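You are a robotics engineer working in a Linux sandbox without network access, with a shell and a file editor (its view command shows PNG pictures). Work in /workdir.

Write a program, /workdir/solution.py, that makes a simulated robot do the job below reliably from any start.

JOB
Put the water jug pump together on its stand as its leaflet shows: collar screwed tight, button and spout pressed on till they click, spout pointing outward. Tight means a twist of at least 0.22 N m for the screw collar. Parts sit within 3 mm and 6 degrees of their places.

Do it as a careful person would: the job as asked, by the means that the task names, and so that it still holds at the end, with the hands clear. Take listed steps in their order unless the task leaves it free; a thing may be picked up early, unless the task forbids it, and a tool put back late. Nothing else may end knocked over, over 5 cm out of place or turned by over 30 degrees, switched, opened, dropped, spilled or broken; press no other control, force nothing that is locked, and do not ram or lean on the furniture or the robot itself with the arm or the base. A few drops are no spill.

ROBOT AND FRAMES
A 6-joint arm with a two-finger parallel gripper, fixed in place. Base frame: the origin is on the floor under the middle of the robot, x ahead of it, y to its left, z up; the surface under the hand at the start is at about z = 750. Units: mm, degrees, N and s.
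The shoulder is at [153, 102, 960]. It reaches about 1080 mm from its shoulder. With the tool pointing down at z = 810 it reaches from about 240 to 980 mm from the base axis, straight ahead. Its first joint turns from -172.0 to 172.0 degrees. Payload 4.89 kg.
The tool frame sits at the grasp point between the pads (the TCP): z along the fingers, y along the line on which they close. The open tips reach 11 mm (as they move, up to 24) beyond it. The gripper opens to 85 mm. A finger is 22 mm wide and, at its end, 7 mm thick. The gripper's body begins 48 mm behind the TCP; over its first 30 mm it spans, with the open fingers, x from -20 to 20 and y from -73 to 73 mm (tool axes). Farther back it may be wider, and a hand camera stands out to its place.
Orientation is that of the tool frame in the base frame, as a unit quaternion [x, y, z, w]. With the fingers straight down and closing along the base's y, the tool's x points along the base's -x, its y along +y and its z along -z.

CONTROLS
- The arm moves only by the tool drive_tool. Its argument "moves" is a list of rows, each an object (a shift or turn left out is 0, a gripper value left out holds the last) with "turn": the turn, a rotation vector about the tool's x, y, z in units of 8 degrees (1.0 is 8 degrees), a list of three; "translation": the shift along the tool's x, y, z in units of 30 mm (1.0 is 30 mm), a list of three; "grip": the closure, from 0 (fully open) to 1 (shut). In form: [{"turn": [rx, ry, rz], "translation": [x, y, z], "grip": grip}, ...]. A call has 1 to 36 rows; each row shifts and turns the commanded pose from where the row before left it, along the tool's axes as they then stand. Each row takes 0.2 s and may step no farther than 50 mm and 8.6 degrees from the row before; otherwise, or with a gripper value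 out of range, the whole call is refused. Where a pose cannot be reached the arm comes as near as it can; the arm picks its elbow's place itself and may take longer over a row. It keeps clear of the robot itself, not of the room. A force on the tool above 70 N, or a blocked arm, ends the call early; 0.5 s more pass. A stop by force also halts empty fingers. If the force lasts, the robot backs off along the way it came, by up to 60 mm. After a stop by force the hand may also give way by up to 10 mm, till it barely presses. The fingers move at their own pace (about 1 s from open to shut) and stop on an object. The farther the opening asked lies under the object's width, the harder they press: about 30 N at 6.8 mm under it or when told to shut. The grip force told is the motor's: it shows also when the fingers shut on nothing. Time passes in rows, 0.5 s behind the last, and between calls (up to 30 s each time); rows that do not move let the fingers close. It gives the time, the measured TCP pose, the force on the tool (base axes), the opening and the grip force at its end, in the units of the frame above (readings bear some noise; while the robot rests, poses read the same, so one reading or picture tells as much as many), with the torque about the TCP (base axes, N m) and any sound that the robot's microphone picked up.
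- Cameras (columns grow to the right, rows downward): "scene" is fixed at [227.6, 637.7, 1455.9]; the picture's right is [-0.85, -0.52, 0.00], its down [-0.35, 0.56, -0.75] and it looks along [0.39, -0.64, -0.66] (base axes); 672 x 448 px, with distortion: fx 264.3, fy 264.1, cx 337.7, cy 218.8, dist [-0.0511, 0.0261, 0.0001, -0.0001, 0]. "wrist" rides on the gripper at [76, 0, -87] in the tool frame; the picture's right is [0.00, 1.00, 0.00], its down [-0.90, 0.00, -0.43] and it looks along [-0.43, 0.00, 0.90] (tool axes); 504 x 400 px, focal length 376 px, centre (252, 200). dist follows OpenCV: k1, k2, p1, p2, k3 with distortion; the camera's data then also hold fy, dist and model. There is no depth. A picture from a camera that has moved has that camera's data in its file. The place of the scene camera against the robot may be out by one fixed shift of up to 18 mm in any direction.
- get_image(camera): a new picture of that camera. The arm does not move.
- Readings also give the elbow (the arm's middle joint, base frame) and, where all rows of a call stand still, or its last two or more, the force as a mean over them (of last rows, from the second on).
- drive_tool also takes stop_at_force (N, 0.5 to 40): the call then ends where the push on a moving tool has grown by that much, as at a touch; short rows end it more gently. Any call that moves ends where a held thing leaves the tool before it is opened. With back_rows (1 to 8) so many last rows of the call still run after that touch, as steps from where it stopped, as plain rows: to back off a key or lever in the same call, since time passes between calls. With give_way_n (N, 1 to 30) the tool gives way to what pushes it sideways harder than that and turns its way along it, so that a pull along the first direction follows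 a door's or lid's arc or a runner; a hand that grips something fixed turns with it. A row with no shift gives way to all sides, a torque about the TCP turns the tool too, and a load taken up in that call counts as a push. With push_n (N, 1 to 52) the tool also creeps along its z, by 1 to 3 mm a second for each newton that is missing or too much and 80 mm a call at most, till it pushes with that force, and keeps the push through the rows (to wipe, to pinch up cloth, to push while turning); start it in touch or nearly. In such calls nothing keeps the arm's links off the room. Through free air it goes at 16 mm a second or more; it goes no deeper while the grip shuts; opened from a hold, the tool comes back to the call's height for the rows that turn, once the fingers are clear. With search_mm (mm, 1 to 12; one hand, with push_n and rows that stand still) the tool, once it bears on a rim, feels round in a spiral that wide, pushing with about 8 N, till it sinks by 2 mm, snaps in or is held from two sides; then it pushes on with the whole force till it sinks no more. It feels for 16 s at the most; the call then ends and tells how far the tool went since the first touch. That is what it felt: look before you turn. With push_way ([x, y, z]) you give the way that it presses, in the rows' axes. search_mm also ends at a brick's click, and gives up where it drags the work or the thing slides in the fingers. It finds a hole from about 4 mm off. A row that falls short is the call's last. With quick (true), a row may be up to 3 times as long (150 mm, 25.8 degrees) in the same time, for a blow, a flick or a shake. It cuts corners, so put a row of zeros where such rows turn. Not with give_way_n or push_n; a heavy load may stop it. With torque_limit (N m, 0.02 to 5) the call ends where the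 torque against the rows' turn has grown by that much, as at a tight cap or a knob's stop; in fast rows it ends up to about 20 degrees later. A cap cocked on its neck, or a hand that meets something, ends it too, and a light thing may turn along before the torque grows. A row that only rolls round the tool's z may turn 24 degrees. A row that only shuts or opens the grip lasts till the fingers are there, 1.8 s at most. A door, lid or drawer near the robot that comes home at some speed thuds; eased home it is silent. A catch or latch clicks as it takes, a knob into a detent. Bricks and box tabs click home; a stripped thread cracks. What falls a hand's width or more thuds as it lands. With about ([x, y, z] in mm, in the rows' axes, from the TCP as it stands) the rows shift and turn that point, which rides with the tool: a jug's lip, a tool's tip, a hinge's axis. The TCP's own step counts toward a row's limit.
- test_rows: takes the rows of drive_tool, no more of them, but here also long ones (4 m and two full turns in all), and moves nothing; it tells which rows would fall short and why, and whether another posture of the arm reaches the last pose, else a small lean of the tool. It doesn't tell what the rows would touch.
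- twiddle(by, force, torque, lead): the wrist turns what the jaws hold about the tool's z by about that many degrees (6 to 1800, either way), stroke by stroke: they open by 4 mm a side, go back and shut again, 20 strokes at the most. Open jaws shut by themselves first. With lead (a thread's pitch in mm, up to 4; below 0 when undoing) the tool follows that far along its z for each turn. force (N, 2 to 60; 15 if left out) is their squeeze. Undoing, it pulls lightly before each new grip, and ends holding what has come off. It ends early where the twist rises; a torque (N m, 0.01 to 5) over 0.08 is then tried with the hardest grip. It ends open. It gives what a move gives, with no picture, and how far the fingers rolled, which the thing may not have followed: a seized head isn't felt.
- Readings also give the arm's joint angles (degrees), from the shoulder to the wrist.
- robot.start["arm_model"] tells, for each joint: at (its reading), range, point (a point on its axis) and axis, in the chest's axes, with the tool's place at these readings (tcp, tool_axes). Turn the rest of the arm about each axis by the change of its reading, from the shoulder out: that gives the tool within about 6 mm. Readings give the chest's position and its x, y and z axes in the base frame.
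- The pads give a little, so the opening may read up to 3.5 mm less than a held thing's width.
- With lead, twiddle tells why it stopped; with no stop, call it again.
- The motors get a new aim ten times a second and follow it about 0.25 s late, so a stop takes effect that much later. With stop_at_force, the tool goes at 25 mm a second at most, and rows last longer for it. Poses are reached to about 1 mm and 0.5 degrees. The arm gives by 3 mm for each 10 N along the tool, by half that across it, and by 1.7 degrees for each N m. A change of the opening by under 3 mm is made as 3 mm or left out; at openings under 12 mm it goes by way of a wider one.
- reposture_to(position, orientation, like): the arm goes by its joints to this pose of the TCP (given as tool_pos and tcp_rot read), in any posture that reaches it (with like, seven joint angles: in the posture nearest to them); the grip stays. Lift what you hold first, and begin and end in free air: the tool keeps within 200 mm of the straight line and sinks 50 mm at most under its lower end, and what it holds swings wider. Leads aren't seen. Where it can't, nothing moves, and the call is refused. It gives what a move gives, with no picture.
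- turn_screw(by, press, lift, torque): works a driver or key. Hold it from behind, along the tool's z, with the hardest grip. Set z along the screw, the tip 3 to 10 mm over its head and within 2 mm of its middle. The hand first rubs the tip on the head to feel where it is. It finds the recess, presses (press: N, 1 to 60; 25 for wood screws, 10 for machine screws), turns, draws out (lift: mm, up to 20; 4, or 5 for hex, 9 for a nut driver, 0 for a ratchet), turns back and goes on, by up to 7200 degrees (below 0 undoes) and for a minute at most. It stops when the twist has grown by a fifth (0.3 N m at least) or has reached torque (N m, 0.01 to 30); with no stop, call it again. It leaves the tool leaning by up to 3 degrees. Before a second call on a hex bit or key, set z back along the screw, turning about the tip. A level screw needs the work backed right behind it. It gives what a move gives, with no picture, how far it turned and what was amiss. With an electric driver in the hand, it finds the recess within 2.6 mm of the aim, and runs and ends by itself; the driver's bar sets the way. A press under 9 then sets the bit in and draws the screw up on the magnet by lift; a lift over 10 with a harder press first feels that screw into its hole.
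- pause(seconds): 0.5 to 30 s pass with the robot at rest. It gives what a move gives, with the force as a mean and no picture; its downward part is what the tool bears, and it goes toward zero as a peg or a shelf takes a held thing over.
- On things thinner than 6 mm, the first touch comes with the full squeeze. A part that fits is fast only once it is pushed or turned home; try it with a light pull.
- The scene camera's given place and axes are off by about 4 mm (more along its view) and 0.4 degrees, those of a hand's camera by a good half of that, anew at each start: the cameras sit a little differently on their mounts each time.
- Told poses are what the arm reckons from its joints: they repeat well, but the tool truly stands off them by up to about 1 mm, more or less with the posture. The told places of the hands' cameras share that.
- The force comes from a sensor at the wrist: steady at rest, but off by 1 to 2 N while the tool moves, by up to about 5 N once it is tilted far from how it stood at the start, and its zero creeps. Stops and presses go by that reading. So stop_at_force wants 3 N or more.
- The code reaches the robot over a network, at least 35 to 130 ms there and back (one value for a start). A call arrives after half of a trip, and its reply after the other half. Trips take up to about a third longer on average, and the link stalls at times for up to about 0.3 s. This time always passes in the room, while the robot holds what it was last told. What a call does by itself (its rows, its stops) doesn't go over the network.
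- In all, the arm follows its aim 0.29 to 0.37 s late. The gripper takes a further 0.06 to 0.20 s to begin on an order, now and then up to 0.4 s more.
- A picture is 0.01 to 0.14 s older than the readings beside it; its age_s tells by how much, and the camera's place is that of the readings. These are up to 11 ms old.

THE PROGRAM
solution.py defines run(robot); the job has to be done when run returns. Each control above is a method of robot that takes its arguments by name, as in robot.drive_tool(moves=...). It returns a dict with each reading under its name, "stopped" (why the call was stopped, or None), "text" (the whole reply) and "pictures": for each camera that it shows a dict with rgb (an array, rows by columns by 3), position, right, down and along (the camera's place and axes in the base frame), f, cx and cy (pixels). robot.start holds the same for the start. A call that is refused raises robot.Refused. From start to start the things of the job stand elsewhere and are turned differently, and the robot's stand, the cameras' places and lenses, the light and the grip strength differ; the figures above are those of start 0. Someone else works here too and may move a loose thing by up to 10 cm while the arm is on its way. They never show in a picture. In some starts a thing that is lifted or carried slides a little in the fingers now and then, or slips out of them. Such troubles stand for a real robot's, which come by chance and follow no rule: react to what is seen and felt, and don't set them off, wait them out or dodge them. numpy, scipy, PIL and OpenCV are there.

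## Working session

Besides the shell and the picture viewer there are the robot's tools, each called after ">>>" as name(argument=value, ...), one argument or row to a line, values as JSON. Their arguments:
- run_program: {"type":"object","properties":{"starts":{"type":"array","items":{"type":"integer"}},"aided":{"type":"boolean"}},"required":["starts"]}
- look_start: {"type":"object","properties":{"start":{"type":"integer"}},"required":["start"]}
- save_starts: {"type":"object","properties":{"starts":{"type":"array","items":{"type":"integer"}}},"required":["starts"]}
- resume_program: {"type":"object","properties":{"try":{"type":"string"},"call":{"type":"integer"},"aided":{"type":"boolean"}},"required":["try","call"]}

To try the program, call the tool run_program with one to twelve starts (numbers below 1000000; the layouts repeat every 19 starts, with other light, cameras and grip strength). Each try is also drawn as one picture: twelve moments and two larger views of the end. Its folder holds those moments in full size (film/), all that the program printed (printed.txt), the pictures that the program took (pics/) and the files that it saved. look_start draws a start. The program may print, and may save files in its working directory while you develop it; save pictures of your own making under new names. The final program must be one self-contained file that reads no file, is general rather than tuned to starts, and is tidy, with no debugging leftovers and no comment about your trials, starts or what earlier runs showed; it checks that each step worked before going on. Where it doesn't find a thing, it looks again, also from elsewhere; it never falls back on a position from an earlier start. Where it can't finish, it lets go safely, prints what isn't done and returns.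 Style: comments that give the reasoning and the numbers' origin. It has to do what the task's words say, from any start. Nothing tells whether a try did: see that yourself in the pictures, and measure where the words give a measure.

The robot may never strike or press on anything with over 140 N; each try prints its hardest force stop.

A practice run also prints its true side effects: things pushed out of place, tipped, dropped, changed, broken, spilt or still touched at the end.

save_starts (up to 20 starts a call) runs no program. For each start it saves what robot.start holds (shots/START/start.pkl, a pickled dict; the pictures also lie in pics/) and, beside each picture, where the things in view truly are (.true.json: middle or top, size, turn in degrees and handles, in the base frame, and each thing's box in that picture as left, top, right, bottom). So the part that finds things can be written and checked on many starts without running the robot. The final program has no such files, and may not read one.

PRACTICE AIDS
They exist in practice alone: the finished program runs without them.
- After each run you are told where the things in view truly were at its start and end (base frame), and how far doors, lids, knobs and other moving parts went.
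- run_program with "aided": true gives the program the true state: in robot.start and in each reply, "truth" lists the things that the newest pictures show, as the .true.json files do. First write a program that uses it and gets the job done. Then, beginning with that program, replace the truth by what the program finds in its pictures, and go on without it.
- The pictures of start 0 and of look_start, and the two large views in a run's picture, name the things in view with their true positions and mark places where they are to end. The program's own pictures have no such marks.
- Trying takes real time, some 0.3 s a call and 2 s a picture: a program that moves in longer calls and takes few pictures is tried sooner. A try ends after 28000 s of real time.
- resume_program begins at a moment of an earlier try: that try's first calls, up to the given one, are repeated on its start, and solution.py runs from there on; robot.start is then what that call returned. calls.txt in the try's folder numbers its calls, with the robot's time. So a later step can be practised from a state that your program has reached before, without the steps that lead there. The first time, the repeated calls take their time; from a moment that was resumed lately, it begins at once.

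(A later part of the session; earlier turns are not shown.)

```bash
cd /workdir && cat src/f_bench.py src/g_plan.py
```

```text
# ---------------------------------------------------------------------------
# What is known of the things on the table.
# ---------------------------------------------------------------------------
SURE = 0.36  # share of the outline from which a thing counts as seen; see Match


class Trouble(Exception):
    """A step did not go as planned; the job looks again and tries anew."""


class Terrain:
    """The heights of things over the table, in 2 mm cells of the leaflet's frame."""
    CORNER, SIZE = np.array([-800, -950]), (800, 600)

    def __init__(self, leaflet, things):
        self.back, self.maps = inv(leaflet), {}
        self.tops = np.full(self.SIZE, TABLE, np.float32)
        for shape, place in things:
            self.add(apply(place, shape.skin))

    def add(self, points):
        np.maximum.at(self.tops, self.cells(points), points[:, 2])

    def cells(self, points):
        xy = (points @ self.back[:2, :3].T + self.back[:2, 3] - self.CORNER) / 2
        return tuple(np.clip(xy[..., k], 0, self.SIZE[k] - 1).astype(int) for k in (0, 1))

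    def height(self, points, side=2):
        """The highest thing within side mm of each point."""
        if side not in self.maps:
            tops = cv2.dilate(self.tops, cv2.getStructuringElement(cv2.MORPH_ELLIPSE, (side + 1,) * 2))
            # A wall stands 115 mm or more behind the leaflet's middle, and another 600 mm to its right.
            tops[:, (100 - self.CORNER[1]) // 2:] = tops[(570 - self.CORNER[0]) // 2:] = np.inf
            self.maps[side] = tops
        return self.maps[side][self.cells(points)]

    def lack(self, points, side=2):
        """How far these points have to go up to be clear; below 0 they are clear by that much."""
        return float((self.height(points, side) - points[:, 2]).max())


def has_prints(view, leaflet):
    """Whether the dark pictures show: along most of their borders it is far darker inside than outside."""
    rims = [(corners[1:].mean(0), np.r_[corners[1:], (corners[1:] + corners[:-1]) / 2]) for corners in PRINTS]
    inner, outer = (view.pixels(apply(inv(view.camera) @ leaflet,
                                      np.concatenate([middle + scale * (rim - middle) for middle, rim in rims])))
                    for scale in (0.75, 1.2))
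    darker = view.image[view.cells(inner)].sum(1) < 0.65 * view.image[view.cells(outer)].sum(1)
    darker = darker[view.shows(inner) & view.shows(outer)]
    return len(darker) >= 6 and darker.mean() > 0.6


def find_leaflet(view):
    """Searches 340 to 960 mm ahead of the camera; the leaflet faces the robot to within 36 degrees."""
    points = [view.camera[:3, 3] * [1, 1, 0] + spin(EZ * (heading(view.camera[:3, 2]) + aside)) @ [ahead, 0, TABLE]
              for ahead in (450, 650, 850) for aside in (-24, -8, 8, 24)]
    starts = [upright(p, outward(p) - 90 + yaw) for p in points for yaw in range(-36, 37, 6)]
    return best(match for match in search(LEAFLET, [view], starts, 112, 14)
                if tint(LEAFLET, [view], match.place, GREY) > 0.7 and has_prints(view, match.place))


def flipped(part, place):
    """The same place for a part that may go in either way up, with its ends changed over."""
    return place @ pose(2 * part.shape.middle * EZ, spin(EX * 180))


class Bench:
    def __init__(self, leaflet):
        self.leaflet = leaflet
        self.boards, self.holders = [], []  # (shape, pose) each
        self.stand = None
        self.seated = {}                    # part: pose in the stand's frame
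        self.loose = {}                     # part: pose in the base frame

    def pump(self, but=None):
        return [(part.shape, self.stand @ place) for part, place in self.seated.items() if part is not but]

    def plates(self):
        return self.boards + ([] if self.stand is None else [(STAND, self.stand)])

    def things(self, but=None):
        return ([(LEAFLET, self.leaflet)] + self.plates() + self.holders + self.pump(but)
                + [(part.shape, place) for part, place in self.loose.items() if part is not but])

    def terrain(self, but=None):
        return Terrain(self.leaflet, self.things(but))

    def crest(self):
        """The height of the pump's top, as far as it is built."""
        return max(apply(place, shape.skin)[:, 2].max() for shape, place in self.pump() + [(STAND, self.stand)])

    def screens(self, point, but=None):
        """The things near enough to hide something at this point."""
        return [(shape, place) for shape, place in self.things(but)
                if norm(apply(place, shape.middle) - point) < shape.radius + 110]

    def goal(self, part, host=-1):
        """Where a part comes to rest, upright and in line with the top of one of its hosts."""
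        place = raised(part.seat, part.proud)
        if part.hosts:
            host = part.hosts[host]
            mouth = [*part.seat[:2, 3], 40 if host is body else host.shape.bounds[1, 2]]
            place[:2, 3] = apply(self.seated[host], mouth)[:2]
        return self.stand @ place

    def follow_stand(self, views, others=()):
        """Measures the stand anew, with a search if it is no longer where it was. Gives how far it has gone."""
        match = fit(STAND, views, self.stand, FLAT, reaches=(5, 3, 2, 2), others=[*self.pump(), *others])
        if match.share < 0.5 or match.count < 60:
            # The camera of a leaning hand may see nothing but the top of the pump.
            for part in {body, collar} & set(self.seated):
                top = fit(part.shape, views, self.stand @ self.seated[part], (1, 1, 0.5, 0.3, 0.3, 0.3),
                          reaches=(4, 2, 2), others=[*self.pump(part), *others])
                if top.share > 0.5 and top.count > 20:
                    return norm((top.place - self.stand @ self.seated[part])[:2, 3])
            starts = [self.stand @ upright((0, 0, 0), yaw) for yaw in range(-30, 31, 5)]
            for near in search(STAND, views, starts, 120, 6, others, keep=3):
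                pump = [(part.shape, near.place @ place) for part, place in self.seated.items()]
                match = best([match, fit(STAND, views, near.place, FLAT, others=[*pump, *others])])
        gone = norm(apply(match.place, grid((-50, 50), (0,))) - apply(self.stand, grid((-50, 50), (0,)))).max()
        if match.share < (SURE if gone < 6 else 0.55):  # a search may settle on the leaflet's pictures, with up to 0.45
            raise Trouble("the stand is not in sight")
        self.stand = match.place
        return gone

    def tiles(self, xs, ys, yaws):
        return [self.leaflet @ upright(point, yaw) for point in grid(xs, ys) for yaw in yaws]

    def find_stand(self, views, others=()):
        """Searches the table in front of the leaflet. The plate looks the same half a turn round, so each find
        is tried both ways; its height is left free, to take up what the camera's place is off."""
        tiles = self.tiles((-300, -100, 100, 300), (-430, -230), np.arange(0, 180, 7.5))
        middle = pose(STAND.middle)
        found = best(fit(STAND, facing(views, place[:3, 3], STAND.radius), place @ middle @ upright((0, 0, 0), yaw) @ inv(middle),
                         (8, 8, 5, 0.01, 0.01, 5), reaches=(14, 8, 5, 3, 2, 2), others=others)
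                     for _, place in scans(STAND, views, tiles, 100, 8)[:4] for yaw in (0, 180))
        found.place[2, 3] = TABLE
        return found

    def find_boards(self, views):
        self.boards, self.holders = [], []
        tiles = self.tiles(range(-400, 401, 200), (-430, -230), np.arange(0, 90, 7.5))
        others = self.things()
        for match in search(BOARD, views, tiles, 100, 8, others, keep=10):
            if len(self.boards) == 2 or match.share < SURE or any(norm(match.place[:2, 3] - place[:2, 3]) < 150 for _, place in self.plates()):
                continue
            self.boards.append((BOARD, match.place))
            holder, shape = max(((fit(shape, views, match.place @ upright((0, 0, 0), yaw) @ pose(at),
                                      (2, 2, 0.01, 0.01, 0.01, 0.01), reaches=(4, 2, 2)), shape)
                                 for at, shape in HOLDERS for yaw in (0, 90, 180, 270)), key=lambda pair: pair[0].merit)
            self.holders.append((shape, holder.place))

    def find(self, part, views, points=None):
        """Looks for a part, lying any way, round the given points or else anywhere on the table."""
        shape = part.shape
        if points is None:
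            everywhere = apply(self.leaflet, grid(range(-570, 571, 6), range(-760, 100, 6), (15, 45)))
            points = [place[:3, 3] + 55 * EZ for _, place in self.holders if part is spout]
            points += spots(views, part.colour, everywhere, self.things(part), 24 if part.colour == GREY else 4)
        beds = Terrain(self.leaflet, self.plates() + self.pump())
        reach = 4 * round((0.55 * shape.radius + 8) / 4)
        found, top = Match(), 0.2
        for point in points:
            starts = [pose(point, rest) @ pose(-shape.middle) for rest in part.rests]
            for score, place in scans(shape, views, starts, reach, 4, lambda p: beds.tops[beds.cells(p)])[:6]:
                match = self.judge(part, views, place) if score > 0.8 * top else Match()
                if match.count and (part not in (riser, spout) or clutter(shape, views, match.place) < 0.8 * match.share):
                    found, top = best([found, match]), max(top, score)
            if found.share > 0.5 and top > 0.3:
                break
        return self.turned(part, views, found)

    def turned(self, part, views, match):
        """The bulk of some parts fits in any turn about their axis, so these are tried all round.
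        A fit of the coil can settle with a false lean, so one that nearly stands is tried upright under its top."""
        step = {spring: 45, body: 18, spout: 24}.get(part)
        if not step or match.share < 0.15:
            return match
        start, spread = match.place, FREE
        if part is spring and tilt_of(start) < 8:
            start, spread = pose(apply(start, 64 * EZ) - 64 * EZ), (4, 4, 4, 0.03, 0.03, 12)
        return best([match] + [self.judge(part, views, start @ upright((0, 0, 0), turn), spread=spread)
                               for turn in range(0, 360, step)])

    def judge(self, part, views, start, **options):
        """Fits a loose part; no match if it has the wrong colour or lies in something else."""
        middle = apply(start, part.shape.middle)
        others = self.screens(middle, part)
        views = facing(views, middle, part.shape.radius)
        match = fit(part.shape, views, start, others=others, **options)
        skin = apply(match.place, part.shape.skin[::4])
        # A flat foot may seem sunk into what it stands on, so the part counts as in something only if it is so 3 mm higher too.
        inside = max([min(shape.holds(apply(inv(place), skin + up * EZ)).mean() for up in (0, 3))
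                      for shape, place in others] + [0])
        if inside > 0.15 or skin[:, 2].min() < TABLE - 5 or tint(part.shape, views, match.place, part.colour, others) < 0.5:
            return Match()
        if part.reversible and tilt_of(match.place) > 90:
            match.place = flipped(part, match.place)
        return match

    def find_parts(self, views):
        """Large and coloured parts first, since what is found is struck out for the rest.
        The coil's wire shows faintly from so far, so less is asked of it if it stands upright."""
        self.loose = {}
        for part in (body, collar, bung, button, ring, spout, bellows, spring, riser):
            if part not in self.seated:
                match = self.find(part, views)
                if match.share > (0.8 if part is spring and match.count and tilt_of(match.place) < 3 else 1) * SURE:
                    self.loose[part] = match.place

    def review(self, views):
        """Where these views should show a loose part and do not, it is looked for close by. If there
        is no trace of it, it is struck out, so that it does not seem to stand in another's way."""
        for part, place in list(self.loose.items()):
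            middle = apply(place, part.shape.middle)
            match = fit(part.shape, views, place, others=self.screens(middle, part))
            if match.count > 100 and match.share < SURE:
                found = self.find(part, views, [middle])
                if found.share > SURE:
                    self.loose[part] = found.place
                elif match.share < 0.6 * SURE:
                    del self.loose[part]


# ---------------------------------------------------------------------------
# Planning: how to hold a part, and how to get about without touching anything.
# ---------------------------------------------------------------------------
RELEASE = 8       # the fingers let go by opening this much
STAND_OFF = 60    # a grasp is approached, and left, from this far back along the fingers
JOINT = 45 * unit(grid((-1, 0, 1), (-1, 0, 1), (-1, 0)))  # the lower half of a wrist joint's housing


@lru_cache(maxsize=None)
def hand_points(gap):
    """Points all over the fingers, and all over the rest of the hand."""
    groups = [], []
    for low, high, room in zip(*hand_boxes(gap)):
        points = grid(*[np.linspace(a, b, int((b - a) / (2 + 2 * room)) + 2) for a, b in zip(low, high)])
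        groups[int(room > 1)].append(points[((points == low) | (points == high)).any(1)])
    return [np.concatenate(group) for group in groups]


def hand_lack(terrain, tcp, gap, side=2):
    """How far the hand has to go up to be clear; its bulky parts are known less well and get more room."""
    fingers, rest = hand_points(round(gap))
    return max(terrain.lack(apply(tcp, fingers), side) + 0.5, terrain.lack(apply(tcp, rest), max(side, 8)) + 6)


def strain(terrain, tcp):
    """A cost for the arm's posture: infinite where it does not get there or would touch something."""
    stance = posture(tcp)
    if stance is None or terrain.lack((stance[1][:, None] + JOINT).reshape(-1, 3), 20) > -10:
        return np.inf
    return abs(stance[0][3]) / 120 + angle_between(tcp[:3, 2], -EZ) / 12


def route(terrain, start, goal, gap, load, floor):
    """Poses from over start to over goal: an arc round the turret, pulled in if need be to pass the leaflet,
    that rises and falls once and keeps hand and load (points in the tool frame) 20 mm off all things."""
    ends = np.array([start[:3, 3], goal[:3, 3]]) - SHOULDER
    radii, angles = norm(ends[:, :2]), [posture(tcp, lenient=True)[0] for tcp in (start, goal)]
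    count = int(max(norm(ends[1] - ends[0]) / 25, np.abs(angles[1] - angles[0]).max() / 8)) + 2
    found = []
    for side, pull in [(side, pull) for side in (20, 8) for pull in (0, 80, 160, 240, 320)]:
        if found and (side < 20 or pull > min(found, key=lambda pair: pair[0])[0] * 3):
            break
        path, heights = [], []
        for share in np.linspace(0, 1, count):
            radius = max(np.interp(share, (0, 1), radii) - pull * np.sin(np.pi * share), min(450, *radii))
            about = spin(EZ * (heading(ends[0]) + share * wrap(heading(ends[1]) - heading(ends[0]))))
            tcp = pose(SHOULDER + about @ [radius, 0, np.interp(share, (0, 1), ends[:, 2])],
                       attitude(*(angles[0] + share * (angles[1] - angles[0]))))
            points = apply(tcp, np.r_[load, hand_points(round(gap))[0][::7]])
            lack = max(hand_lack(terrain, tcp, gap, side), terrain.lack(points, side)) + side
            path.append(tcp)
            heights.append(tcp[2, 3] + max(0, lack, floor - points[:, 2].min()))
        heights = np.maximum(heights, np.maximum(np.r_[heights[1:], 0], np.r_[0, heights[:-1]]))
        heights = np.minimum(np.maximum.accumulate(heights), np.maximum.accumulate(heights[::-1])[::-1])
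        if heights.max() < TABLE + 600:
            path = [raised(tcp, z - tcp[2, 3]) for tcp, z in zip(path, heights)]
            fine = [strain(terrain, tcp) < np.inf for tcp in path[1:]]
            if all(fine) or not posture(start) and fine[-1] and fine == sorted(fine):  # it may start out of bounds
                found.append((heights.max() - max(start[2, 3], goal[2, 3]) + pull / 3, path))
    if not found:
        raise Trouble("no free way")
    return min(found, key=lambda pair: pair[0])[1]


class Grip:
    """A part in the fingers: its pose in the tool frame, and its width there."""

    def __init__(self, part, held, width, cost=0.0):
        self.part, self.held, self.width, self.cost = part, held, width, cost
        self.sag = 0  # how much farther out it may hang

    @property
    def points(self):
        points = apply(self.held, self.part.shape.skin[::3])
        return np.r_[points, points + self.sag * EZ] if self.sag else points

    def clashes(self, gap):
        """Whether the hand, opened so far, meets the part on its way in."""
        low, high, room = hand_boxes(gap)
        low[:, 2] = -np.inf
        points = self.points[:, None]
        return bool(((points > low - room[:, None]) & (points < high + room[:, None])).all(2).any())


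def in_fingers(grip, view, others):
    """The pose in the tool frame that the view shows a held part to have, if any. The pads keep it in their middle plane,
    but it may have slid along them or swung between them. The view tells the distance of the coil, and of the little
    that shows of the spout, to 2 mm only, so these are taken to slide straight unless they are plainly elsewhere."""
    shape, pinch = grip.part.shape, pose(EZ * (tip_reach(grip.width) - 6))
    vague = grip.part in (spring, spout)

    def fitted(start, across, swung, turned):
        def nudged(x):
            return pinch @ pose(x[:3], spin(x[3:6])) @ inv(pinch) @ start @ upright((0, 0, 0), x[6])
        x, share, count = adjust(shape, [view], lambda x, _: inv(view.camera) @ view.tool @ nudged(x),
                                 (across, 0.2, 2, 0.5, swung, 0.5, turned), reaches=(6, 4, 2, 2), others=others)
        return Match(nudged(x), share, count)

    slides = grid(np.arange(-14, 15, 1.5), (0,), np.arange(-12, 28, 1.5)) @ view.tool[:3, :3].T
    swings = [pinch @ pose(turn=spin(EY * angle)) @ inv(pinch) for angle in range(-48, 49, 6)]
    finds = sorted((scan(shape, [view], view.tool @ swung @ grip.held, slides, 2) for swung in swings),
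                   key=lambda find: -find[0])
    same = fitted(grip.held, *{spring: (0.03, 0.1, 4), spout: (0.03, 1.5, 0.5)}.get(grip.part, (2, 4, 4)))
    other = best(fitted(inv(view.tool) @ place, 2, 4, 4) for _, place in finds[:4])
    if other.share > SURE and other.count > 40 and other.merit > (1.4 if vague else 1.15) * same.merit:
        return other.place
    return same.place if same.share > 0.28 else None


@lru_cache(maxsize=None)
def grips(part):
    """All ways to pinch a part across its axis, the fingers slanting to that axis by up to 135 degrees.
    The pinch lies 4 mm inside the pads' ends; with a slant, as far inside one of their corners."""
    slants = [(sign * slant, corner) for slant in (10, 20, 30, 45, 60, 120, 135) for sign in (1, -1) for corner in (7, -7)]
    found = []
    for (rank, point), (slant, corner), yaw in product(enumerate(part.pinches), slants + [(0, 0), (90, 0), (-90, 0)],
                                                       (0,) if part.shape.round else range(0, 360, 15)):
        inside = np.array([corner * np.clip(1.5 * np.sin(np.radians(2 * slant)), -1, 1), 0, -4])
        tips = pose(point, spin(EZ * yaw) @ spin(EY * slant) @ DOWN) @ pose(-inside)
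        skin = apply(inv(tips), part.shape.skin)
        under = skin[(np.abs(skin[:, 0]) < 11) & (np.abs(skin[:, 2] + 19) < 19), 1]
        pinched = skin[norm((skin - inside)[:, ::2]) < 5, 1]
        if len(pinched) and np.abs(under).max() < np.ptp(pinched) / 2 + 1:
            width = 2 * np.abs(under).max()
            grip = Grip(part, pose(EZ * tip_reach(width)) @ inv(tips), width, rank + abs(slant) / 15)
            if not grip.clashes(width + 3) and not grip.clashes(width + 14):
                found.append(grip)
    return found


def delivery(grip, goal, terrain, near=None):
    """The best way to bring a held part to its goal: a cost, the tool's pose with the part there, and how far
    above that it has to be let go so that the fingers can open. None if there is no way.
    The spout may go in pointing sideways if it must, to be turned afterwards."""
    part, found = grip.part, []
    for yaw in range(0, 360, 15) if part.shape.round else range(-135, 136, 15) if part is spout else (0,):
        if near is None or not part.shape.round:
            tcp = goal @ upright((0, 0, 0), yaw) @ inv(grip.held)
        else:  # counted from the part's present turn, so that it need not turn at all
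            now = near @ grip.held
            tcp = pose(goal[:3, 3], spin(EZ * yaw) @ swing(now[:3, 2], EZ) @ now[:3, :3]) @ inv(grip.held)
        if angle_between(tcp[:3, 2], -EZ) < part.lean and posture(tcp):
            lift = max(0, *(hand_lack(terrain, tcp, grip.width + more) for more in (0, RELEASE)))
            if lift <= part.drop:
                cost = lift / 4 + (8 + abs(yaw) / 90) * (part is spout and yaw != 0)
                cost += max(strain(terrain, raised(tcp, up)) for up in (0, 120))
                if near is not None and norm((tcp - near)[:2, 3]) < 40:
                    cost += norm(turn_of(inv(near) @ tcp)) / 5
                found.append((cost, tcp, lift))
    return min((way for way in found if way[0] < np.inf), key=lambda way: way[0], default=None)


def rest_for(grip):
    """How to set down a part that can't be delivered as it is held: a cost, the tool's orientation, and the direction
    in the tool frame that then settles downward. Upright if it can stand and the hand, leaning by 50 degrees at most,
    gets it near enough to that; else lying; else as it hangs."""
    part, found = grip.part, [(40, DOWN, EZ)]
    for rank, bed in enumerate(part.beds[:3]):
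        down = grip.held[:3, :3] @ bed
        if rank and part.shape.round:  # it lies as well on any side, so take the one that faces away from the hand
            axis = grip.held[:3, 2]
            down = unit(EZ - axis[2] * axis + 1e-3 * grip.held[:3, 0])
        lean = angle_between(down, EZ)
        spare = (part.tip if rank == 0 else 12) if part.tip or rank else -90
        if lean - spare <= 50:
            eased = spin(unit(np.cross(down, EZ)) * max(0, lean - 45)) @ down
            found.append((14 + 12 * bool(rank) + lean / 30, DOWN @ swing(eased, EZ), down))
    return min(found, key=lambda way: way[0])


def grasp(part, place, goal, terrain, near=None):
    """The best way to take a part from its place: a cost, the grip, the tool's pose and how far to open.
    One from which it can go straight to its goal is preferred to one that needs a second grasp."""
    places = [place] + [flipped(part, place)] * (part.reversible and tilt_of(place) > 60)
    if part.shape.round:  # turned about its axis, starting from where the fingers close level
        middle = apply(place, part.shape.middle)
        levels = [spin(EZ * heading(place[:3, 2])) @ spin(EY * tilt_of(place)) if tilt_of(place) > 5
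                  else spin(EZ * outward(middle)) for place in places]
        places = [pose(middle, level @ spin(EZ * yaw)) @ pose(-part.shape.middle)
                  for level in levels for yaw in range(0, 360, 15)]
    options = []
    for grip in grips(part):
        for tcp in (place @ inv(grip.held) for place in places):
            if tcp[2, 2] < -0.55 and abs(tcp[2, 1]) < 0.45:
                turn = 0 if near is None else norm(turn_of(inv(near) @ tcp)) / 20
                options.append((grip.cost + 6 * abs(tcp[2, 1]) + turn, grip, tcp))
    onward, choice = {}, (np.inf, None, None, None)
    for cost, grip, tcp in sorted(options, key=lambda option: option[0]):
        if cost + onward.get(grip, 0) >= choice[0] or not posture(tcp) or hand_lack(terrain, tcp, grip.width) > 0:
            continue
        # Wide open and with 6 mm to spare all round is best; less is accepted at a cost.
        for rank, (more, side) in enumerate(((20, 6), (14, 4), (10, 2))):
            opening = min(grip.width + more, FULL_GAP)
            if hand_lack(terrain, tcp, opening, side) <= 0:
                cost += 1.5 * rank + max(strain(terrain, raised(tcp @ pose(-EZ * back), up))
                                         for back, up in ((0, 0), (0, 70), (STAND_OFF, 70)))
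                if cost < choice[0] and grip not in onward:
                    onward[grip] = (delivery(grip, goal, terrain) or rest_for(grip))[0]
                if cost + onward.get(grip, 0) < choice[0]:
                    choice = cost + onward[grip], grip, tcp, opening
                break
    return choice


def parking(grip, bench, near):
    """The tool's pose for setting a held part down on a free patch of the table, turned so as to suit the next grasp."""
    part, terrain = grip.part, bench.terrain()
    _, turn, down = rest_for(grip)
    spots = apply(bench.leaflet, grid(range(-420, 421, 20), range(-440, -139, 20)))
    # Free for 100 mm all round is best; and it should be near, and at a middling reach.
    cost = sum(100.0 * (terrain.height(spots, side) > TABLE + 0.1) for side in (40, 40, 40, 40, 70, 100))
    cost += 0.2 * norm((spots - near[:3, 3])[:, :2]) + np.maximum(np.abs(norm((spots - SHOULDER)[:, :2]) - 580) - 120, 0)
    for spot in spots[np.argsort(cost)[:40]]:
        ways = []
        for yaw in range(0, 360, 30):
            tcp = pose((0, 0, 0), spin(EZ * yaw) @ turn)
            tcp[:3, 3] = spot - apply(tcp @ grip.held, part.shape.middle)
            fall = hand_lack(terrain, tcp, grip.width + RELEASE) - terrain.lack(apply(tcp, grip.points))
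            if fall < 15:
                tcp = raised(tcp, terrain.lack(apply(tcp, grip.points)) + max(fall, 0))
                cost = max(fall, 0) + max(strain(terrain, raised(tcp, up)) for up in (0, 100))
                if cost < np.inf:
                    place = pose(spot, swing(tcp[:3, :3] @ down, -EZ) @ (tcp @ grip.held)[:3, :3]) @ pose(-part.shape.middle)
                    place = raised(place, terrain.lack(apply(place, part.shape.skin)))
                    ways.append((cost + min(grasp(part, place, bench.goal(part), terrain)[0], 100), tcp))
        if ways:
            return min(ways, key=lambda way: way[0])[1]
    raise Trouble(f"no place to set the {part.name} down")


def sight(terrain, mount, point, distance, turn):
    """A tool pose from which the camera sees a point, a little above the picture's middle and so over the fingers."""
    for more, aside, lean in [(more, aside, lean) for more in (0, 50, 100) for aside in (0, -25, 25)
                              for lean in (0, 10, -10, 20, -20, 30, 40)]:
        turned = pose(point, spin(EZ * outward(point)) @ spin(-EY * lean) @ spin(EZ * (turn + aside)) @ DOWN)
        tcp = turned @ pose(-apply(mount, (distance + more) * unit(np.array([0, -0.1, 1]))))
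        if hand_lack(terrain, tcp, FULL_GAP, 20) < -20 and max(strain(terrain, raised(tcp, up)) for up in (0, 40)) < np.inf:
            return tcp
    raise Trouble("no place to look from")
```

```bash
cd /workdir && cat src/h_arm.py
```

```text
# ---------------------------------------------------------------------------
# The arm.
# ---------------------------------------------------------------------------
def between(a, b, share):
    return pose(a[:3, 3] + share * (b[:3, 3] - a[:3, 3]), a[:3, :3] @ spin(share * turn_of(inv(a) @ b)))


def alike(a, b, shift, turn):
    return norm((a - b)[:3, 3]) < shift and norm(turn_of(inv(a) @ b)) < turn


class Arm:
    def __init__(self, robot):
        self.robot, self.reply = robot, robot.start
        self.aim = self.tcp  # rows count from the commanded pose, so it is tracked here
        self.clicked = False
        self.told_mount = self.mount = inv(self.tcp) @ camera_of(robot.start["pictures"]["wrist"])

    @property
    def tcp(self):
        return pose(self.reply["tool_pos"], Rotation.from_quat(self.reply["tcp_rot"]).as_matrix())

    @property
    def gap(self):
        return self.reply["finger_gap"]

    @property
    def squeezes(self):
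        return self.reply["gripper_force"] > 6

    @property
    def torque(self):
        """About the vertical; above 0 the hand meets resistance to a turn that tightens."""
        return self.reply["ft_torque"][2]

    def look(self):
        return View(self.robot.get_image(camera="wrist")["pictures"]["wrist"], self.gap, self.told_mount, self.mount)

    def drive(self, rows, **options):
        """Runs the rows; tells whether they ran to their end and the tool got there."""
        self.reply = self.robot.drive_tool(moves=rows, **options)
        self.clicked |= bool(re.search(r"heard:.*(snap|click)", self.reply["text"]))
        for row in rows:
            self.aim = self.aim @ pose(np.multiply(row.get("translation", [0, 0, 0]), 30),
                                       spin(np.multiply(row.get("turn", [0, 0, 0]), 8)))
        arrived = not self.reply["stopped"] and ("push_n" in options or alike(self.aim, self.tcp, 6, 3))
        # Landings scatter by 0.3 mm, so the tracked pose is only eased towards them, unless it is plainly off.
        self.aim = between(self.aim, self.tcp, 0.25) if arrived and alike(self.aim, self.tcp, 1.5, 0.7) else self.tcp
        return arrived

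    def move(self, *path, step=45.0, **options):
        """Goes through the poses in straight lines, by at most step mm and 8 degrees a row."""
        rows, last = [], self.aim
        for start, goal in zip((self.aim, *path), path):
            count = int(max(norm((goal - start)[:3, 3]) / step, norm(turn_of(inv(start) @ goal)) / 8.2)) + 1
            for now in (between(start, goal, (i + 1) / count) for i in range(count)):
                change, last = inv(last) @ now, now
                rows.append({"translation": (change[:3, 3] / 30).tolist(), "turn": (turn_of(change) / 8).tolist()})
        return all(self.drive(rows[i:i + 36], **options) for i in range(0, len(rows), 36))

    def roll(self, angle, count, **options):
        return self.drive([{"turn": [0, 0, angle / count / 8]}] * count, **options)

    def open_to(self, gap):
        self.drive([{"grip": float(np.clip(1 - gap / FULL_GAP, 0, 1))}])
```

```bash
cd /workdir && cat src/i_job.py
```

```text
# ---------------------------------------------------------------------------
# The job.
# ---------------------------------------------------------------------------
TIGHT = 0.42  # N m; about twice what is asked, as the reading scatters by 0.05
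SEATED = 2.4  # a part is down if it stands less than this above its seat: the task's 3 mm less the measuring error
PUSHES = (12, 18, 24, 30, 38, 46, 52)  # N; rising to the most that the arm gives, so as to use no more than is needed


class Job:
    def __init__(self, robot):
        self.arm = Arm(robot)
        self.bench = None
        self.grip = None  # what is in the fingers
        self.screwed = False
        self.last_seen = {}  # for a part that has gone astray, a point to look at first

    # ----- getting about -----

    def check_grip(self):
        """The squeeze may fail for a moment. The part then falls, or is caught again in some other pose."""
        arm, bench, grip = self.arm, self.bench, self.grip
        if grip and ("left the tool" in str(arm.reply["stopped"]) or not arm.squeezes or abs(arm.gap - grip.width) > 4):
            arm.drive([{}] * 5)
            if arm.squeezes:
                grip.width = arm.gap
                raise Trouble(f"the {grip.part.name} slid in the fingers")
            arm.open_to(grip.width + 3)
            self.grip, goal = None, bench.goal(grip.part)
            self.last_seen[grip.part] = np.array([*arm.tcp[:2, 3], TABLE + 30])
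            if norm((arm.tcp @ grip.held - goal)[:2, 3]) < 25:  # it may have fallen into place, so look there first
                bench.seated[grip.part] = inv(bench.stand) @ goal
            raise Trouble(f"the {grip.part.name} slipped out of the fingers")

    def go(self, *path, **options):
        """A move that should meet nothing."""
        arrived = self.arm.move(*path, **{"step": 30 if self.grip else 45, **options})
        self.check_grip()
        if not arrived:
            raise Trouble(f"a move ended early ({self.arm.reply['stopped'] or 'out of reach'})")

    def feel(self, goal, step=3):
        """Goes slowly till it touches or is there; gives the distance that was left.
        The stop comes 0.3 s late, which adds about 5 N for each mm of step."""
        self.arm.move(goal, step=step, stop_at_force=4)
        self.check_grip()
        return norm((goal - self.arm.tcp)[:3, 3])

    def travel(self, goal):
        """Up, across and down. A part is carried low, in case it slips; the empty hand clears every loose
        part. The pump is given a wide berth, since someone may shift the stand by 10 cm."""
        arm, bench = self.arm, self.bench
        terrain = bench.terrain()
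        if bench.stand is not None:
            disc = grid(*[np.arange(-110, 111, 2)] * 2)
            terrain.add(disc[norm(disc) <= 110] + [*bench.stand[:2, 3], bench.crest() - 8])
        all_known = self.grip and len(bench.loose) + len(bench.seated) + 1 >= len(PARTS)
        path = route(terrain, arm.aim, goal, arm.gap, self.grip.points if self.grip else np.zeros((0, 3)),
                     TABLE + (30 if all_known else 115))
        for leg in (path[:1], path[1:], [goal]):
            if not alike(arm.aim, leg[-1], 1, 1):
                self.go(*leg)

    def look_at(self, point, distance, turn=0):
        self.travel(sight(self.bench.terrain(), self.arm.mount, point, distance, turn))
        if not self.grip and self.arm.gap < FULL_GAP - 4:
            self.arm.open_to(FULL_GAP)
        return self.arm.look()

    def look_round(self, point, distance=190):
        """Two views of a point, 110 degrees apart; the one nearer to the hand's present turn first."""
        first = 55 if posture(self.arm.aim, lenient=True)[0][3] < 0 else -40
        return [self.look_at(point, distance, turn) for turn in (first, -first)]

    # ----- finding things -----

    def find_leaflet(self):
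        """Looks round from high up until the leaflet shows, and then straight at it to make sure."""
        arm = self.arm
        bearing = outward(arm.aim[:3, 3])
        open_air = Terrain(upright(spin(EZ * bearing) @ [1100, 0, TABLE], bearing - 90), [])

        def glance(ahead, towards):
            wrist = SHOULDER + spin(EZ * bearing) @ [ahead, 0, 290]
            tcp = pose(wrist, spin(EZ * towards) @ spin(-EY * 43) @ DOWN) @ pose(EZ * HAND)
            self.go(*route(open_air, arm.aim, tcp, arm.gap, np.zeros((0, 3)), TABLE))
            return arm.look()

        for ahead, aside in [(ahead, aside) for ahead in (400, 330, 470) for aside in (0, 45, -45, 90, -90)]:
            with suppress(Trouble):
                view = glance(ahead, bearing + aside)
                match = find_leaflet(view)
                if match.share > 0.3:
                    second = glance(ahead, heading((match.place - view.camera)[:3, 3]) + 5)
                    match = fit(LEAFLET, [view, second], best([match, find_leaflet(second)]).place, FLAT)
                    if match.share > SURE and has_prints(second, match.place):
                        return match.place
        raise Trouble("the leaflet is not in sight")

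    def survey(self, pattern=0):
        """Two rows of views over the table; each pattern looks from other places."""
        shift, turn = ((0, 0), (60, 35), (-60, -35))[pattern % 3]
        points = [(x + shift, -375 - abs(shift), 0) for x in range(-400, 401, 200)]
        points += [(x - shift, -150, 0) for x in range(380, -381, -190)]
        views = []
        for point in apply(self.bench.leaflet, points):
            try:
                views.append(self.look_at(point, 390, turn))
            except Trouble:
                self.check_grip()
        return views

    def explore(self):
        """Finds everything on the table, and where the camera truly sits on the hand."""
        arm = self.arm
        bench = self.bench = Bench(self.find_leaflet())
        views = self.survey()
        bench.stand = bench.find_stand(views).place
        for _ in range(4):
            close = [self.look_at(bench.stand[:3, 3] + 50 * EZ, 300)]
            bench.stand = bench.find_stand(close).place
            close += [self.look_at(bench.stand[:3, 3] + 50 * EZ, 190, turn) for turn in (-65, 0, 65)]
            share, stand, mount = calibrate(close, bench.stand, arm.told_mount)
            if share > 0.6:  # four views that agree reach 0.7 or more
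                break
        else:
            raise Trouble("the stand is not in sight")
        bench.stand, arm.mount = stand, mount
        for view in views:
            view.mount_at(mount)
        bench.leaflet = fit(LEAFLET, views, bench.leaflet, FLAT).place
        bench.find_boards(views)
        bench.find_parts(views)

    def find_stand(self, views, others=()):
        """Keeps track of the stand: in these views, else from higher up, else in a survey. Gives how far it has gone."""
        bench = self.bench
        with suppress(Trouble):
            return bench.follow_stand(views, others)
        view = self.look_at(bench.stand[:3, 3] + 60 * EZ, 350)
        try:
            bench.follow_stand([view], self.load(view))
        except Trouble:
            match = bench.find_stand(self.survey())
            if match.share < SURE:
                raise
            bench.stand = match.place
        return np.inf

    def locate(self, part):
        """Finds a loose part and gives two close views of it. If it is not where it was, it is
        looked for from higher up, and then all over the table."""
        bench = self.bench
        for attempt in range(5):
            if part in bench.loose:
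                middle = self.last_seen[part] = apply(bench.loose[part], part.shape.middle)
                views = self.look_round(middle)
                match = bench.turned(part, views, bench.judge(part, views, bench.loose.pop(part)))
                match = best([match, bench.find(part, views, [middle])])
                if match.share > SURE:
                    bench.loose[part] = match.place
                    bench.review(views)
                    del self.last_seen[part]
                    return views
            views = self.look_round(self.last_seen.pop(part), 340) if part in self.last_seen else self.survey(attempt)
            match = bench.find(part, views)
            if match.share > 0.24:  # worth a closer look
                bench.loose[part] = match.place
        raise Trouble(f"the {part.name} is not in sight")

    # ----- taking, bringing and letting go -----

    def load(self, view):
        return [(self.grip.part.shape, view.tool @ self.grip.held)] if self.grip else []

    def take(self, part):
        """Closes the fingers on a loose part, after a last look from just above it."""
        arm, bench = self.arm, self.bench
        views = self.locate(part)
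        terrain, goal = bench.terrain(part), bench.goal(part)
        _, grip, tcp, opening = grasp(part, bench.loose[part], goal, terrain)
        for _ in range(3):
            if grip is None:
                break
            arm.open_to(opening)
            self.travel(tcp @ pose(-EZ * STAND_OFF))
            view = arm.look()
            alone = bench.judge(part, [view], bench.loose[part], spread=(1, 1, 1, 2, 2, 2), reaches=(4, 2, 2))
            together = bench.judge(part, views + [view], bench.loose[part])
            if min(alone.share, together.share) < 0.8 * SURE:
                raise Trouble(f"the {part.name} is no longer where it was")
            bench.loose[part], planned = together.place, (tcp, opening)
            _, grip, tcp, opening = grasp(part, together.place, goal, terrain, near=arm.aim)
            if grip and alike(tcp, planned[0], 10, 17):
                break
        if grip is None:
            self.drag(part)
            raise Trouble(f"the {part.name} was hemmed in")
        if abs(opening - planned[1]) > 3:
            arm.open_to(opening)
        self.go(tcp @ pose(-EZ * (STAND_OFF - 10)))
        if self.feel(tcp) > 3:
            self.go(arm.aim @ pose(-EZ * STAND_OFF), step=15)
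            raise Trouble(f"the fingers met something on their way to the {part.name}")
        arm.open_to(grip.width - 8)  # the full squeeze
        if abs(arm.gap - grip.width) > 4 or not arm.squeezes:
            arm.open_to(opening)
            self.go(arm.aim @ pose(-EZ * STAND_OFF), step=15)
            raise Trouble(f"the fingers did not close on the {part.name}")
        del bench.loose[part]
        landed = (inv(arm.tcp) @ tcp)[:3, 3] * [1, 0, 1]  # along y the closing fingers have centred it
        own_turn = heading((inv(tcp @ grip.held) @ together.place)[:3, 0])
        self.grip = Grip(part, pose(landed) @ grip.held @ upright((0, 0, 0), own_turn), arm.gap)

    def lift(self):
        """Raises the part just taken. The spout leans by 2 degrees in its holder; drawn out so, it can wedge and
        take the light board along. So it is set upright first, and a look tells whether the holder has stayed."""
        arm, holder = self.arm, HOLDERS[1][1]
        place = arm.aim @ self.grip.held
        socketed = self.grip.part is spout and tilt_of(place) < 8
        if socketed:
            nipple = pose(apply(place, 6 * EZ))
            self.go(nipple @ pose(turn=swing(place[:3, 2], EZ)) @ inv(nipple) @ arm.aim)
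        start = arm.aim
        self.go(raised(start, 22), step=3 if socketed else 6)
        if socketed:
            view = arm.look()
            stayed, came = (fit(holder, [view], pose((*place[:2, 3], TABLE + up)), (1, 1, 2, 3, 3, 0.01),
                                reaches=(6, 4, 2, 2), others=self.load(view)) for up in (0, 21))
            if came.share > max(stayed.share, SURE):
                self.feel(start)
                self.release()
                raise Trouble("the spout stuck in its holder")

    def drag(self, part):
        """Draws a part 40 mm towards open table, with the shut finger tips resting on it."""
        arm, terrain = self.arm, self.bench.terrain(part)
        skin = apply(self.bench.loose[part], part.shape.skin)
        top = skin[(skin[:, 2] - 0.3 * norm((skin - skin.mean(0))[:, :2])).argmax()]  # high, and near its middle
        shift = min((spin(EZ * turn) @ [40, 0, 0] for turn in range(0, 360, 15)),
                    key=lambda shift: sum(terrain.height(skin + share * shift, side).mean()
                                          for share, side in ((0.3, 2), (1, 8), (1, 20))))
        for lean, roll in product((0, 20, -20), (0, 45, -45, 90, -90)):
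            tcp = pose(top, attitude(outward(top), lean, 0, roll)) @ pose(-EZ * tip_reach(0))
            if max(hand_lack(terrain, pose(share * shift) @ tcp, 0) for share in (0, 1)) < 0 and strain(terrain, tcp) < np.inf:
                arm.open_to(0)
                self.travel(raised(tcp, 12))
                self.feel(raised(tcp, -3), 1)
                arm.move(pose(shift) @ arm.aim, step=2, push_n=3)
                self.go(raised(arm.aim, 30), step=10)
                return

    def regard(self):
        """Measures how the held part sits in the fingers; gives the view, or None if that does not show."""
        view = self.arm.look()
        held = in_fingers(self.grip, view, self.bench.things())
        self.grip.sag = 40 * (held is None)
        if held is None:
            return None
        self.grip.held = held
        return view

    def release(self):
        """Lets go and backs off along the fingers; gives the part's place."""
        arm, grip = self.arm, self.grip
        place, self.grip = arm.tcp @ grip.held, None
        self.bench.loose[grip.part] = place
        arm.open_to(grip.width + RELEASE)
        self.go(arm.aim @ pose(-EZ * STAND_OFF), step=12)
        return place

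    def set_down(self):
        """Puts what is held on a free patch of the table, feeling its way down till the part or the hand is there."""
        tcp = parking(self.grip, self.bench, self.arm.aim)
        self.travel(raised(tcp, 35))
        self.feel(raised(tcp, hand_lack(self.bench.terrain(), tcp, self.grip.width + RELEASE)), 1.5)
        self.release()

    def line_up(self, part, high):
        """Brings the held part over its goal, either above the whole pump or just above where it enters, and measures
        there how it sits in the fingers and where the stand is. Tells whether it is in line; None if it can't be."""
        def plan():
            terrain = bench.terrain()
            way = delivery(self.grip, bench.goal(part, 0), terrain, arm.aim)
            if way:
                points = apply(way[1], self.grip.points)
                entry = max(terrain.lack(points, 4), way[2]) + 6
                return way[1], max(entry, bench.crest() + 14 - points[:, 2].min()) if high else entry

        arm, bench = self.arm, self.bench
        before = plan()
        if before is None:
            return None
        if high:
            self.travel(raised(*before))
        elif self.feel(raised(*before)) > 2:
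            return False
        view = self.regard()
        if view is None:
            return None
        if self.find_stand([view], self.load(view)) > 3:
            return False
        after = plan()
        return after and alike(before[0], after[0], 4, 4)

    def lower(self, part):
        """Goes from the part's first host straight down to its last. Where it catches on a rim,
        it tries again from points all round, 1.3 and then 2.4 mm off. Tells whether it got there."""
        arm, bench = self.arm, self.bench
        ways = [delivery(self.grip, bench.goal(part, host), bench.terrain(), arm.aim) for host in (0, -1)]
        if None in ways:
            return False
        (_, first, _), (_, tcp, lift) = ways
        top = raised(first, arm.aim[2, 3] - first[2, 3])
        end = raised(tcp, lift + 1 if lift > 1 else -12)
        self.go(top)
        for shift in [(0, 0, 0)] + [spin(EZ * turn) @ EX * off for off in (1.3, 2.4) for turn in (0, 180, 60, 240, 120, 300)]:
            if any(shift):
                back = raised(arm.aim, 3)
                self.go(back, pose(shift) @ between(top, end, (top[2, 3] - back[2, 3]) / (top[2, 3] - end[2, 3])))
            self.feel(end, 1)
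            if arm.tcp[2, 3] - tcp[2, 3] < lift + 3.5 + part.doubt:
                return lift > 1 or bool(arm.reply["stopped"])  # with nothing under it, it has missed
        return False

    def insert(self, part):
        """Brings the held part onto its goal; tells whether it could."""
        tries = 0
        for _ in range(7):
            ready = self.line_up(part, high=True) and self.line_up(part, high=False)
            if ready and self.lower(part):
                return True
            tries += bool(ready)
            if ready is None or tries == 2:
                break
            self.go(raised(self.arm.aim, 10), step=5)
        return False

    # ----- checking and driving home -----

    def inspect(self, part):
        """Looks at a part that has been put on. Gives how far it stands above its seat, or None if it is not in line."""
        bench = self.bench
        if part in bench.loose:
            turn = heading((inv(bench.stand) @ bench.loose.pop(part))[:3, 0])
            bench.seated[part] = inv(bench.stand) @ bench.goal(part) @ upright((0, 0, 0), turn)
        for _ in range(3):
            views = self.look_round(apply(bench.stand @ part.seat, part.shape.middle))
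            if self.find_stand(views) < 3:
                break
        # Little of a seated part shows, so it is taken to stand upright unless a lean fits plainly better.
        start = bench.stand @ upright(bench.seated[part][:3, 3], heading(bench.seated[part][:3, 0]))
        match = best(bench.judge(part, views, raised(start, up), spread=(2, 2, 3, 0.03, 0.03, 12), reaches=(6, 4, 2, 2))
                     for up in (0, 4, 8, 13, -4))
        leaning = bench.turned(part, views, bench.judge(part, views, match.place if match.count else start))
        if leaning.merit > (1.2 if part.shape.round else 1.05) * match.merit + 0.1:
            match = leaning
        place = inv(bench.stand) @ (match.place if match.share > SURE else start)
        aside = norm(apply(inv(part.seat) @ place, part.shape.middle * EZ)[:2])
        askew = tilt_of(place) > 7 or part is body and abs(heading(place[:3, 0])) > 6
        if match.share < SURE or askew or aside > 4.5 or place[2, 3] < part.seat[2, 3] - 4.5:
            del bench.seated[part]
            bench.loose[part] = bench.stand @ place
            return None
        bench.seated[part] = place
        for host in {body, bellows} & set(bench.seated) - {part}:
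            match = fit(host.shape, views, bench.stand @ bench.seated[host], (1, 1, 0.5, 0.5, 0.5, 2),
                        reaches=(4, 2, 2), others=bench.pump(host))
            if match.share > SURE:
                bench.seated[host] = inv(bench.stand) @ match.place
        return place[2, 3] - part.seat[2, 3]

    def reach_over(self, tcp, gap):
        """Goes with the empty hand to a pose given in the stand's frame, checking on the way that the stand has stayed."""
        arm, bench = self.arm, self.bench
        for _ in range(4):
            goal = bench.stand @ tcp
            self.travel(raised(goal, max(bench.crest() + 14 + tip_reach(0) - goal[2, 3], 14)))
            if self.find_stand([arm.look()]) < 3:
                arm.open_to(gap)
                return bench.stand @ tcp
        raise Trouble("the stand does not stay")

    def over(self, part, height, roll):
        """A pose in the stand's frame with the fingers pointing down the axis of a seated part."""
        point = self.bench.stand @ [*apply(self.bench.seated[part], part.shape.middle * EZ)[:2], height, 1]
        turret = posture(pose(point[:3], DOWN), lenient=True)[0][0]
        return inv(self.bench.stand) @ pose(point[:3], attitude(turret, 0, 0, roll))

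    def press(self, part, forces=()):
        """Sets the finger tips on a seated part and pushes; gives how far above its seat they then feel it."""
        arm = self.arm
        height = part.seat[2, 3] + part.shape.skin[:, 2].max() + tip_reach(part.straddle)
        home = self.reach_over(self.over(part, height, 0), part.straddle)
        self.go(raised(home, max(self.bench.seated[part][2, 3] - part.seat[2, 3], part.proud) + 8), step=15)
        self.feel(raised(home, -4), 1)
        if forces:
            self.push(forces)
            self.go(raised(arm.aim, 4))
            self.feel(raised(home, -4), 1)
        high = arm.tcp[2, 3] - home[2, 3]
        self.bench.seated[part][2, 3] = part.seat[2, 3] + high
        self.go(raised(arm.aim, 30), step=10)
        return high

    def push(self, forces):
        """Pushes along the fingers with one force after the other, until it clicks."""
        floor = self.arm.tcp[2, 3] - 30  # what gives way farther than that has nothing under it
        for force in forces:
            if not self.arm.clicked and self.arm.tcp[2, 3] > floor:
                self.arm.drive([{}] * 6, push_n=force)
        self.arm.drive([{}] * 6, push_n=1)  # lets the arm spring back

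    def screw(self):
        """Turns the collar down in half turns, following its thread with a light push, and then tightens it
        in small steps. The tips stay 9 mm above the collar's seat, so that the palm clears the bellows."""
        arm, bench = self.arm, self.bench
        start = self.reach_over(self.over(collar, collar.seat[2, 3] + 9 + tip_reach(58), -100), 72)
        if self.feel(start) > 3:
            self.go(raised(arm.aim, 80), step=15)
            raise Trouble("the fingers met something on their way to the collar")
        twist = 0
        for _ in range(10):  # the thread has two and a half turns
            idle = arm.torque
            arm.open_to(50)
            if not 55 < arm.gap < 62:
                break
            self.screwed = True
            if not arm.roll(180, 36, push_n=4, torque_limit=0.15):
                for _ in range(20):
                    arm.roll(1.5, 1)
                    twist = arm.torque - idle
                    if twist > TIGHT:
                        break
            if twist > TIGHT:
                # The body has 2.5 degrees of play each way in the fork; turning back by that and by
                # what the arm has given (1.7 degrees for each N m) leaves the outlet in the middle.
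                arm.roll(-2.5 - 1.7 * twist, 2)
                break
            arm.open_to(72)
            back = -posture(arm.aim, lenient=True)[0][3] - 100
            self.go(raised(arm.aim, start[2, 3] - arm.aim[2, 3]))
            arm.roll(back, int(abs(back) / 20) + 1)
            self.go(start)
        arm.open_to(72)
        self.go(raised(arm.aim, 80), step=15)
        return twist > TIGHT

    # ----- the steps -----

    @property
    def fast(self):
        """Whether the part in work may be locked to the pump, so that lifting it would lift the pump."""
        return self.screwed or self.arm.clicked

    def put_on(self, part):
        """Takes a loose part and lets it go in its place; tells whether it could."""
        if not self.grip:
            self.take(part)
            self.lift()
        if not (self.regard() and self.insert(part)):
            self.set_down()
            return False
        if part is spout:
            self.push_spout()
        self.release()
        return True

    def push_spout(self):
        """Pushes the spout home if it points outward and is held straight above its shoulder, on which the tips bear."""
        held = self.grip.held
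        outward_to = heading((inv(self.bench.stand) @ self.arm.tcp @ held)[:3, 0])
        if abs(outward_to) < 4 and held[2, 2] < -0.96 and norm(held[:2, 3]) < 12 and held[2, 3] > tip_reach(0) + 27:
            self.push(PUSHES)

    def correct_spout(self):
        """Takes the spout where it stands in the outlet, turns it outward as far as this grip allows, and pushes it home."""
        arm, bench = self.arm, self.bench
        bench.loose[spout] = bench.stand @ bench.seated.pop(spout)
        self.take(spout)
        place = arm.aim @ self.grip.held
        terrain, turned = bench.terrain(), pose(place[:3, 3], bench.stand[:3, :3])
        count = int(norm(turn_of(inv(place) @ turned)) / 4) + 1
        path = (between(place, turned, (k + 1) / count) @ inv(self.grip.held) for k in range(count))
        self.go(*takewhile(lambda tcp: hand_lack(terrain, tcp, arm.gap + RELEASE) <= 0 and posture(tcp), path))
        self.push_spout()
        self.release()
        self.inspect(spout)

    def fit(self, part):
        """One try at a step of the leaflet, from whatever state the last one left; tells whether it is done."""
        arm, bench = self.arm, self.bench
        if self.fast and self.grip:
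            self.release()
        if not (self.fast or part in bench.seated or self.put_on(part)):
            return False
        high = self.inspect(part)
        if high is None:
            return False
        if part is collar:
            return self.screw() and self.press(collar) < SEATED
        if part is button:
            high = self.press(button, PUSHES)
        elif part is spout:
            if not arm.clicked or abs(heading(bench.seated[spout][:3, 0])) > 2.5:
                self.correct_spout()
                return False
        elif part is spring:
            high -= part.doubt
        elif high > SEATED:
            high = self.press(part, (10,))
        if high < SEATED and (arm.clicked or not part.proud):
            return True
        if not self.fast:
            bench.loose[part] = bench.stand @ bench.seated.pop(part)
        return False

    def step(self, part):
        self.screwed = self.arm.clicked = False
        return self.retry(lambda: self.fit(part), 10)

    def retry(self, step, tries):
        for _ in range(tries):
            try:
                if step() is not False:
                    return True
            except (Trouble, self.arm.robot.Refused) as trouble:
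                print("Trying again:", trouble)
        return False

    def leave(self):
        """Puts down what is still held and takes the hand well away from the pump."""
        if self.grip:
            self.retry(self.release if self.fast else self.set_down, 2)
        if self.bench and self.bench.stand is not None:
            self.retry(lambda: self.travel(sight(self.bench.terrain(), self.arm.mount, self.bench.stand[:3, 3], 480, 0)), 2)


def run(robot):
    job, left = Job(robot), list(PARTS)
    if job.retry(job.explore, 3):
        while left and job.step(left[0]):
            left.pop(0)
    job.leave()
    print("Not done: " + ", ".join(part.name for part in left) if left else "The pump is together.")
```

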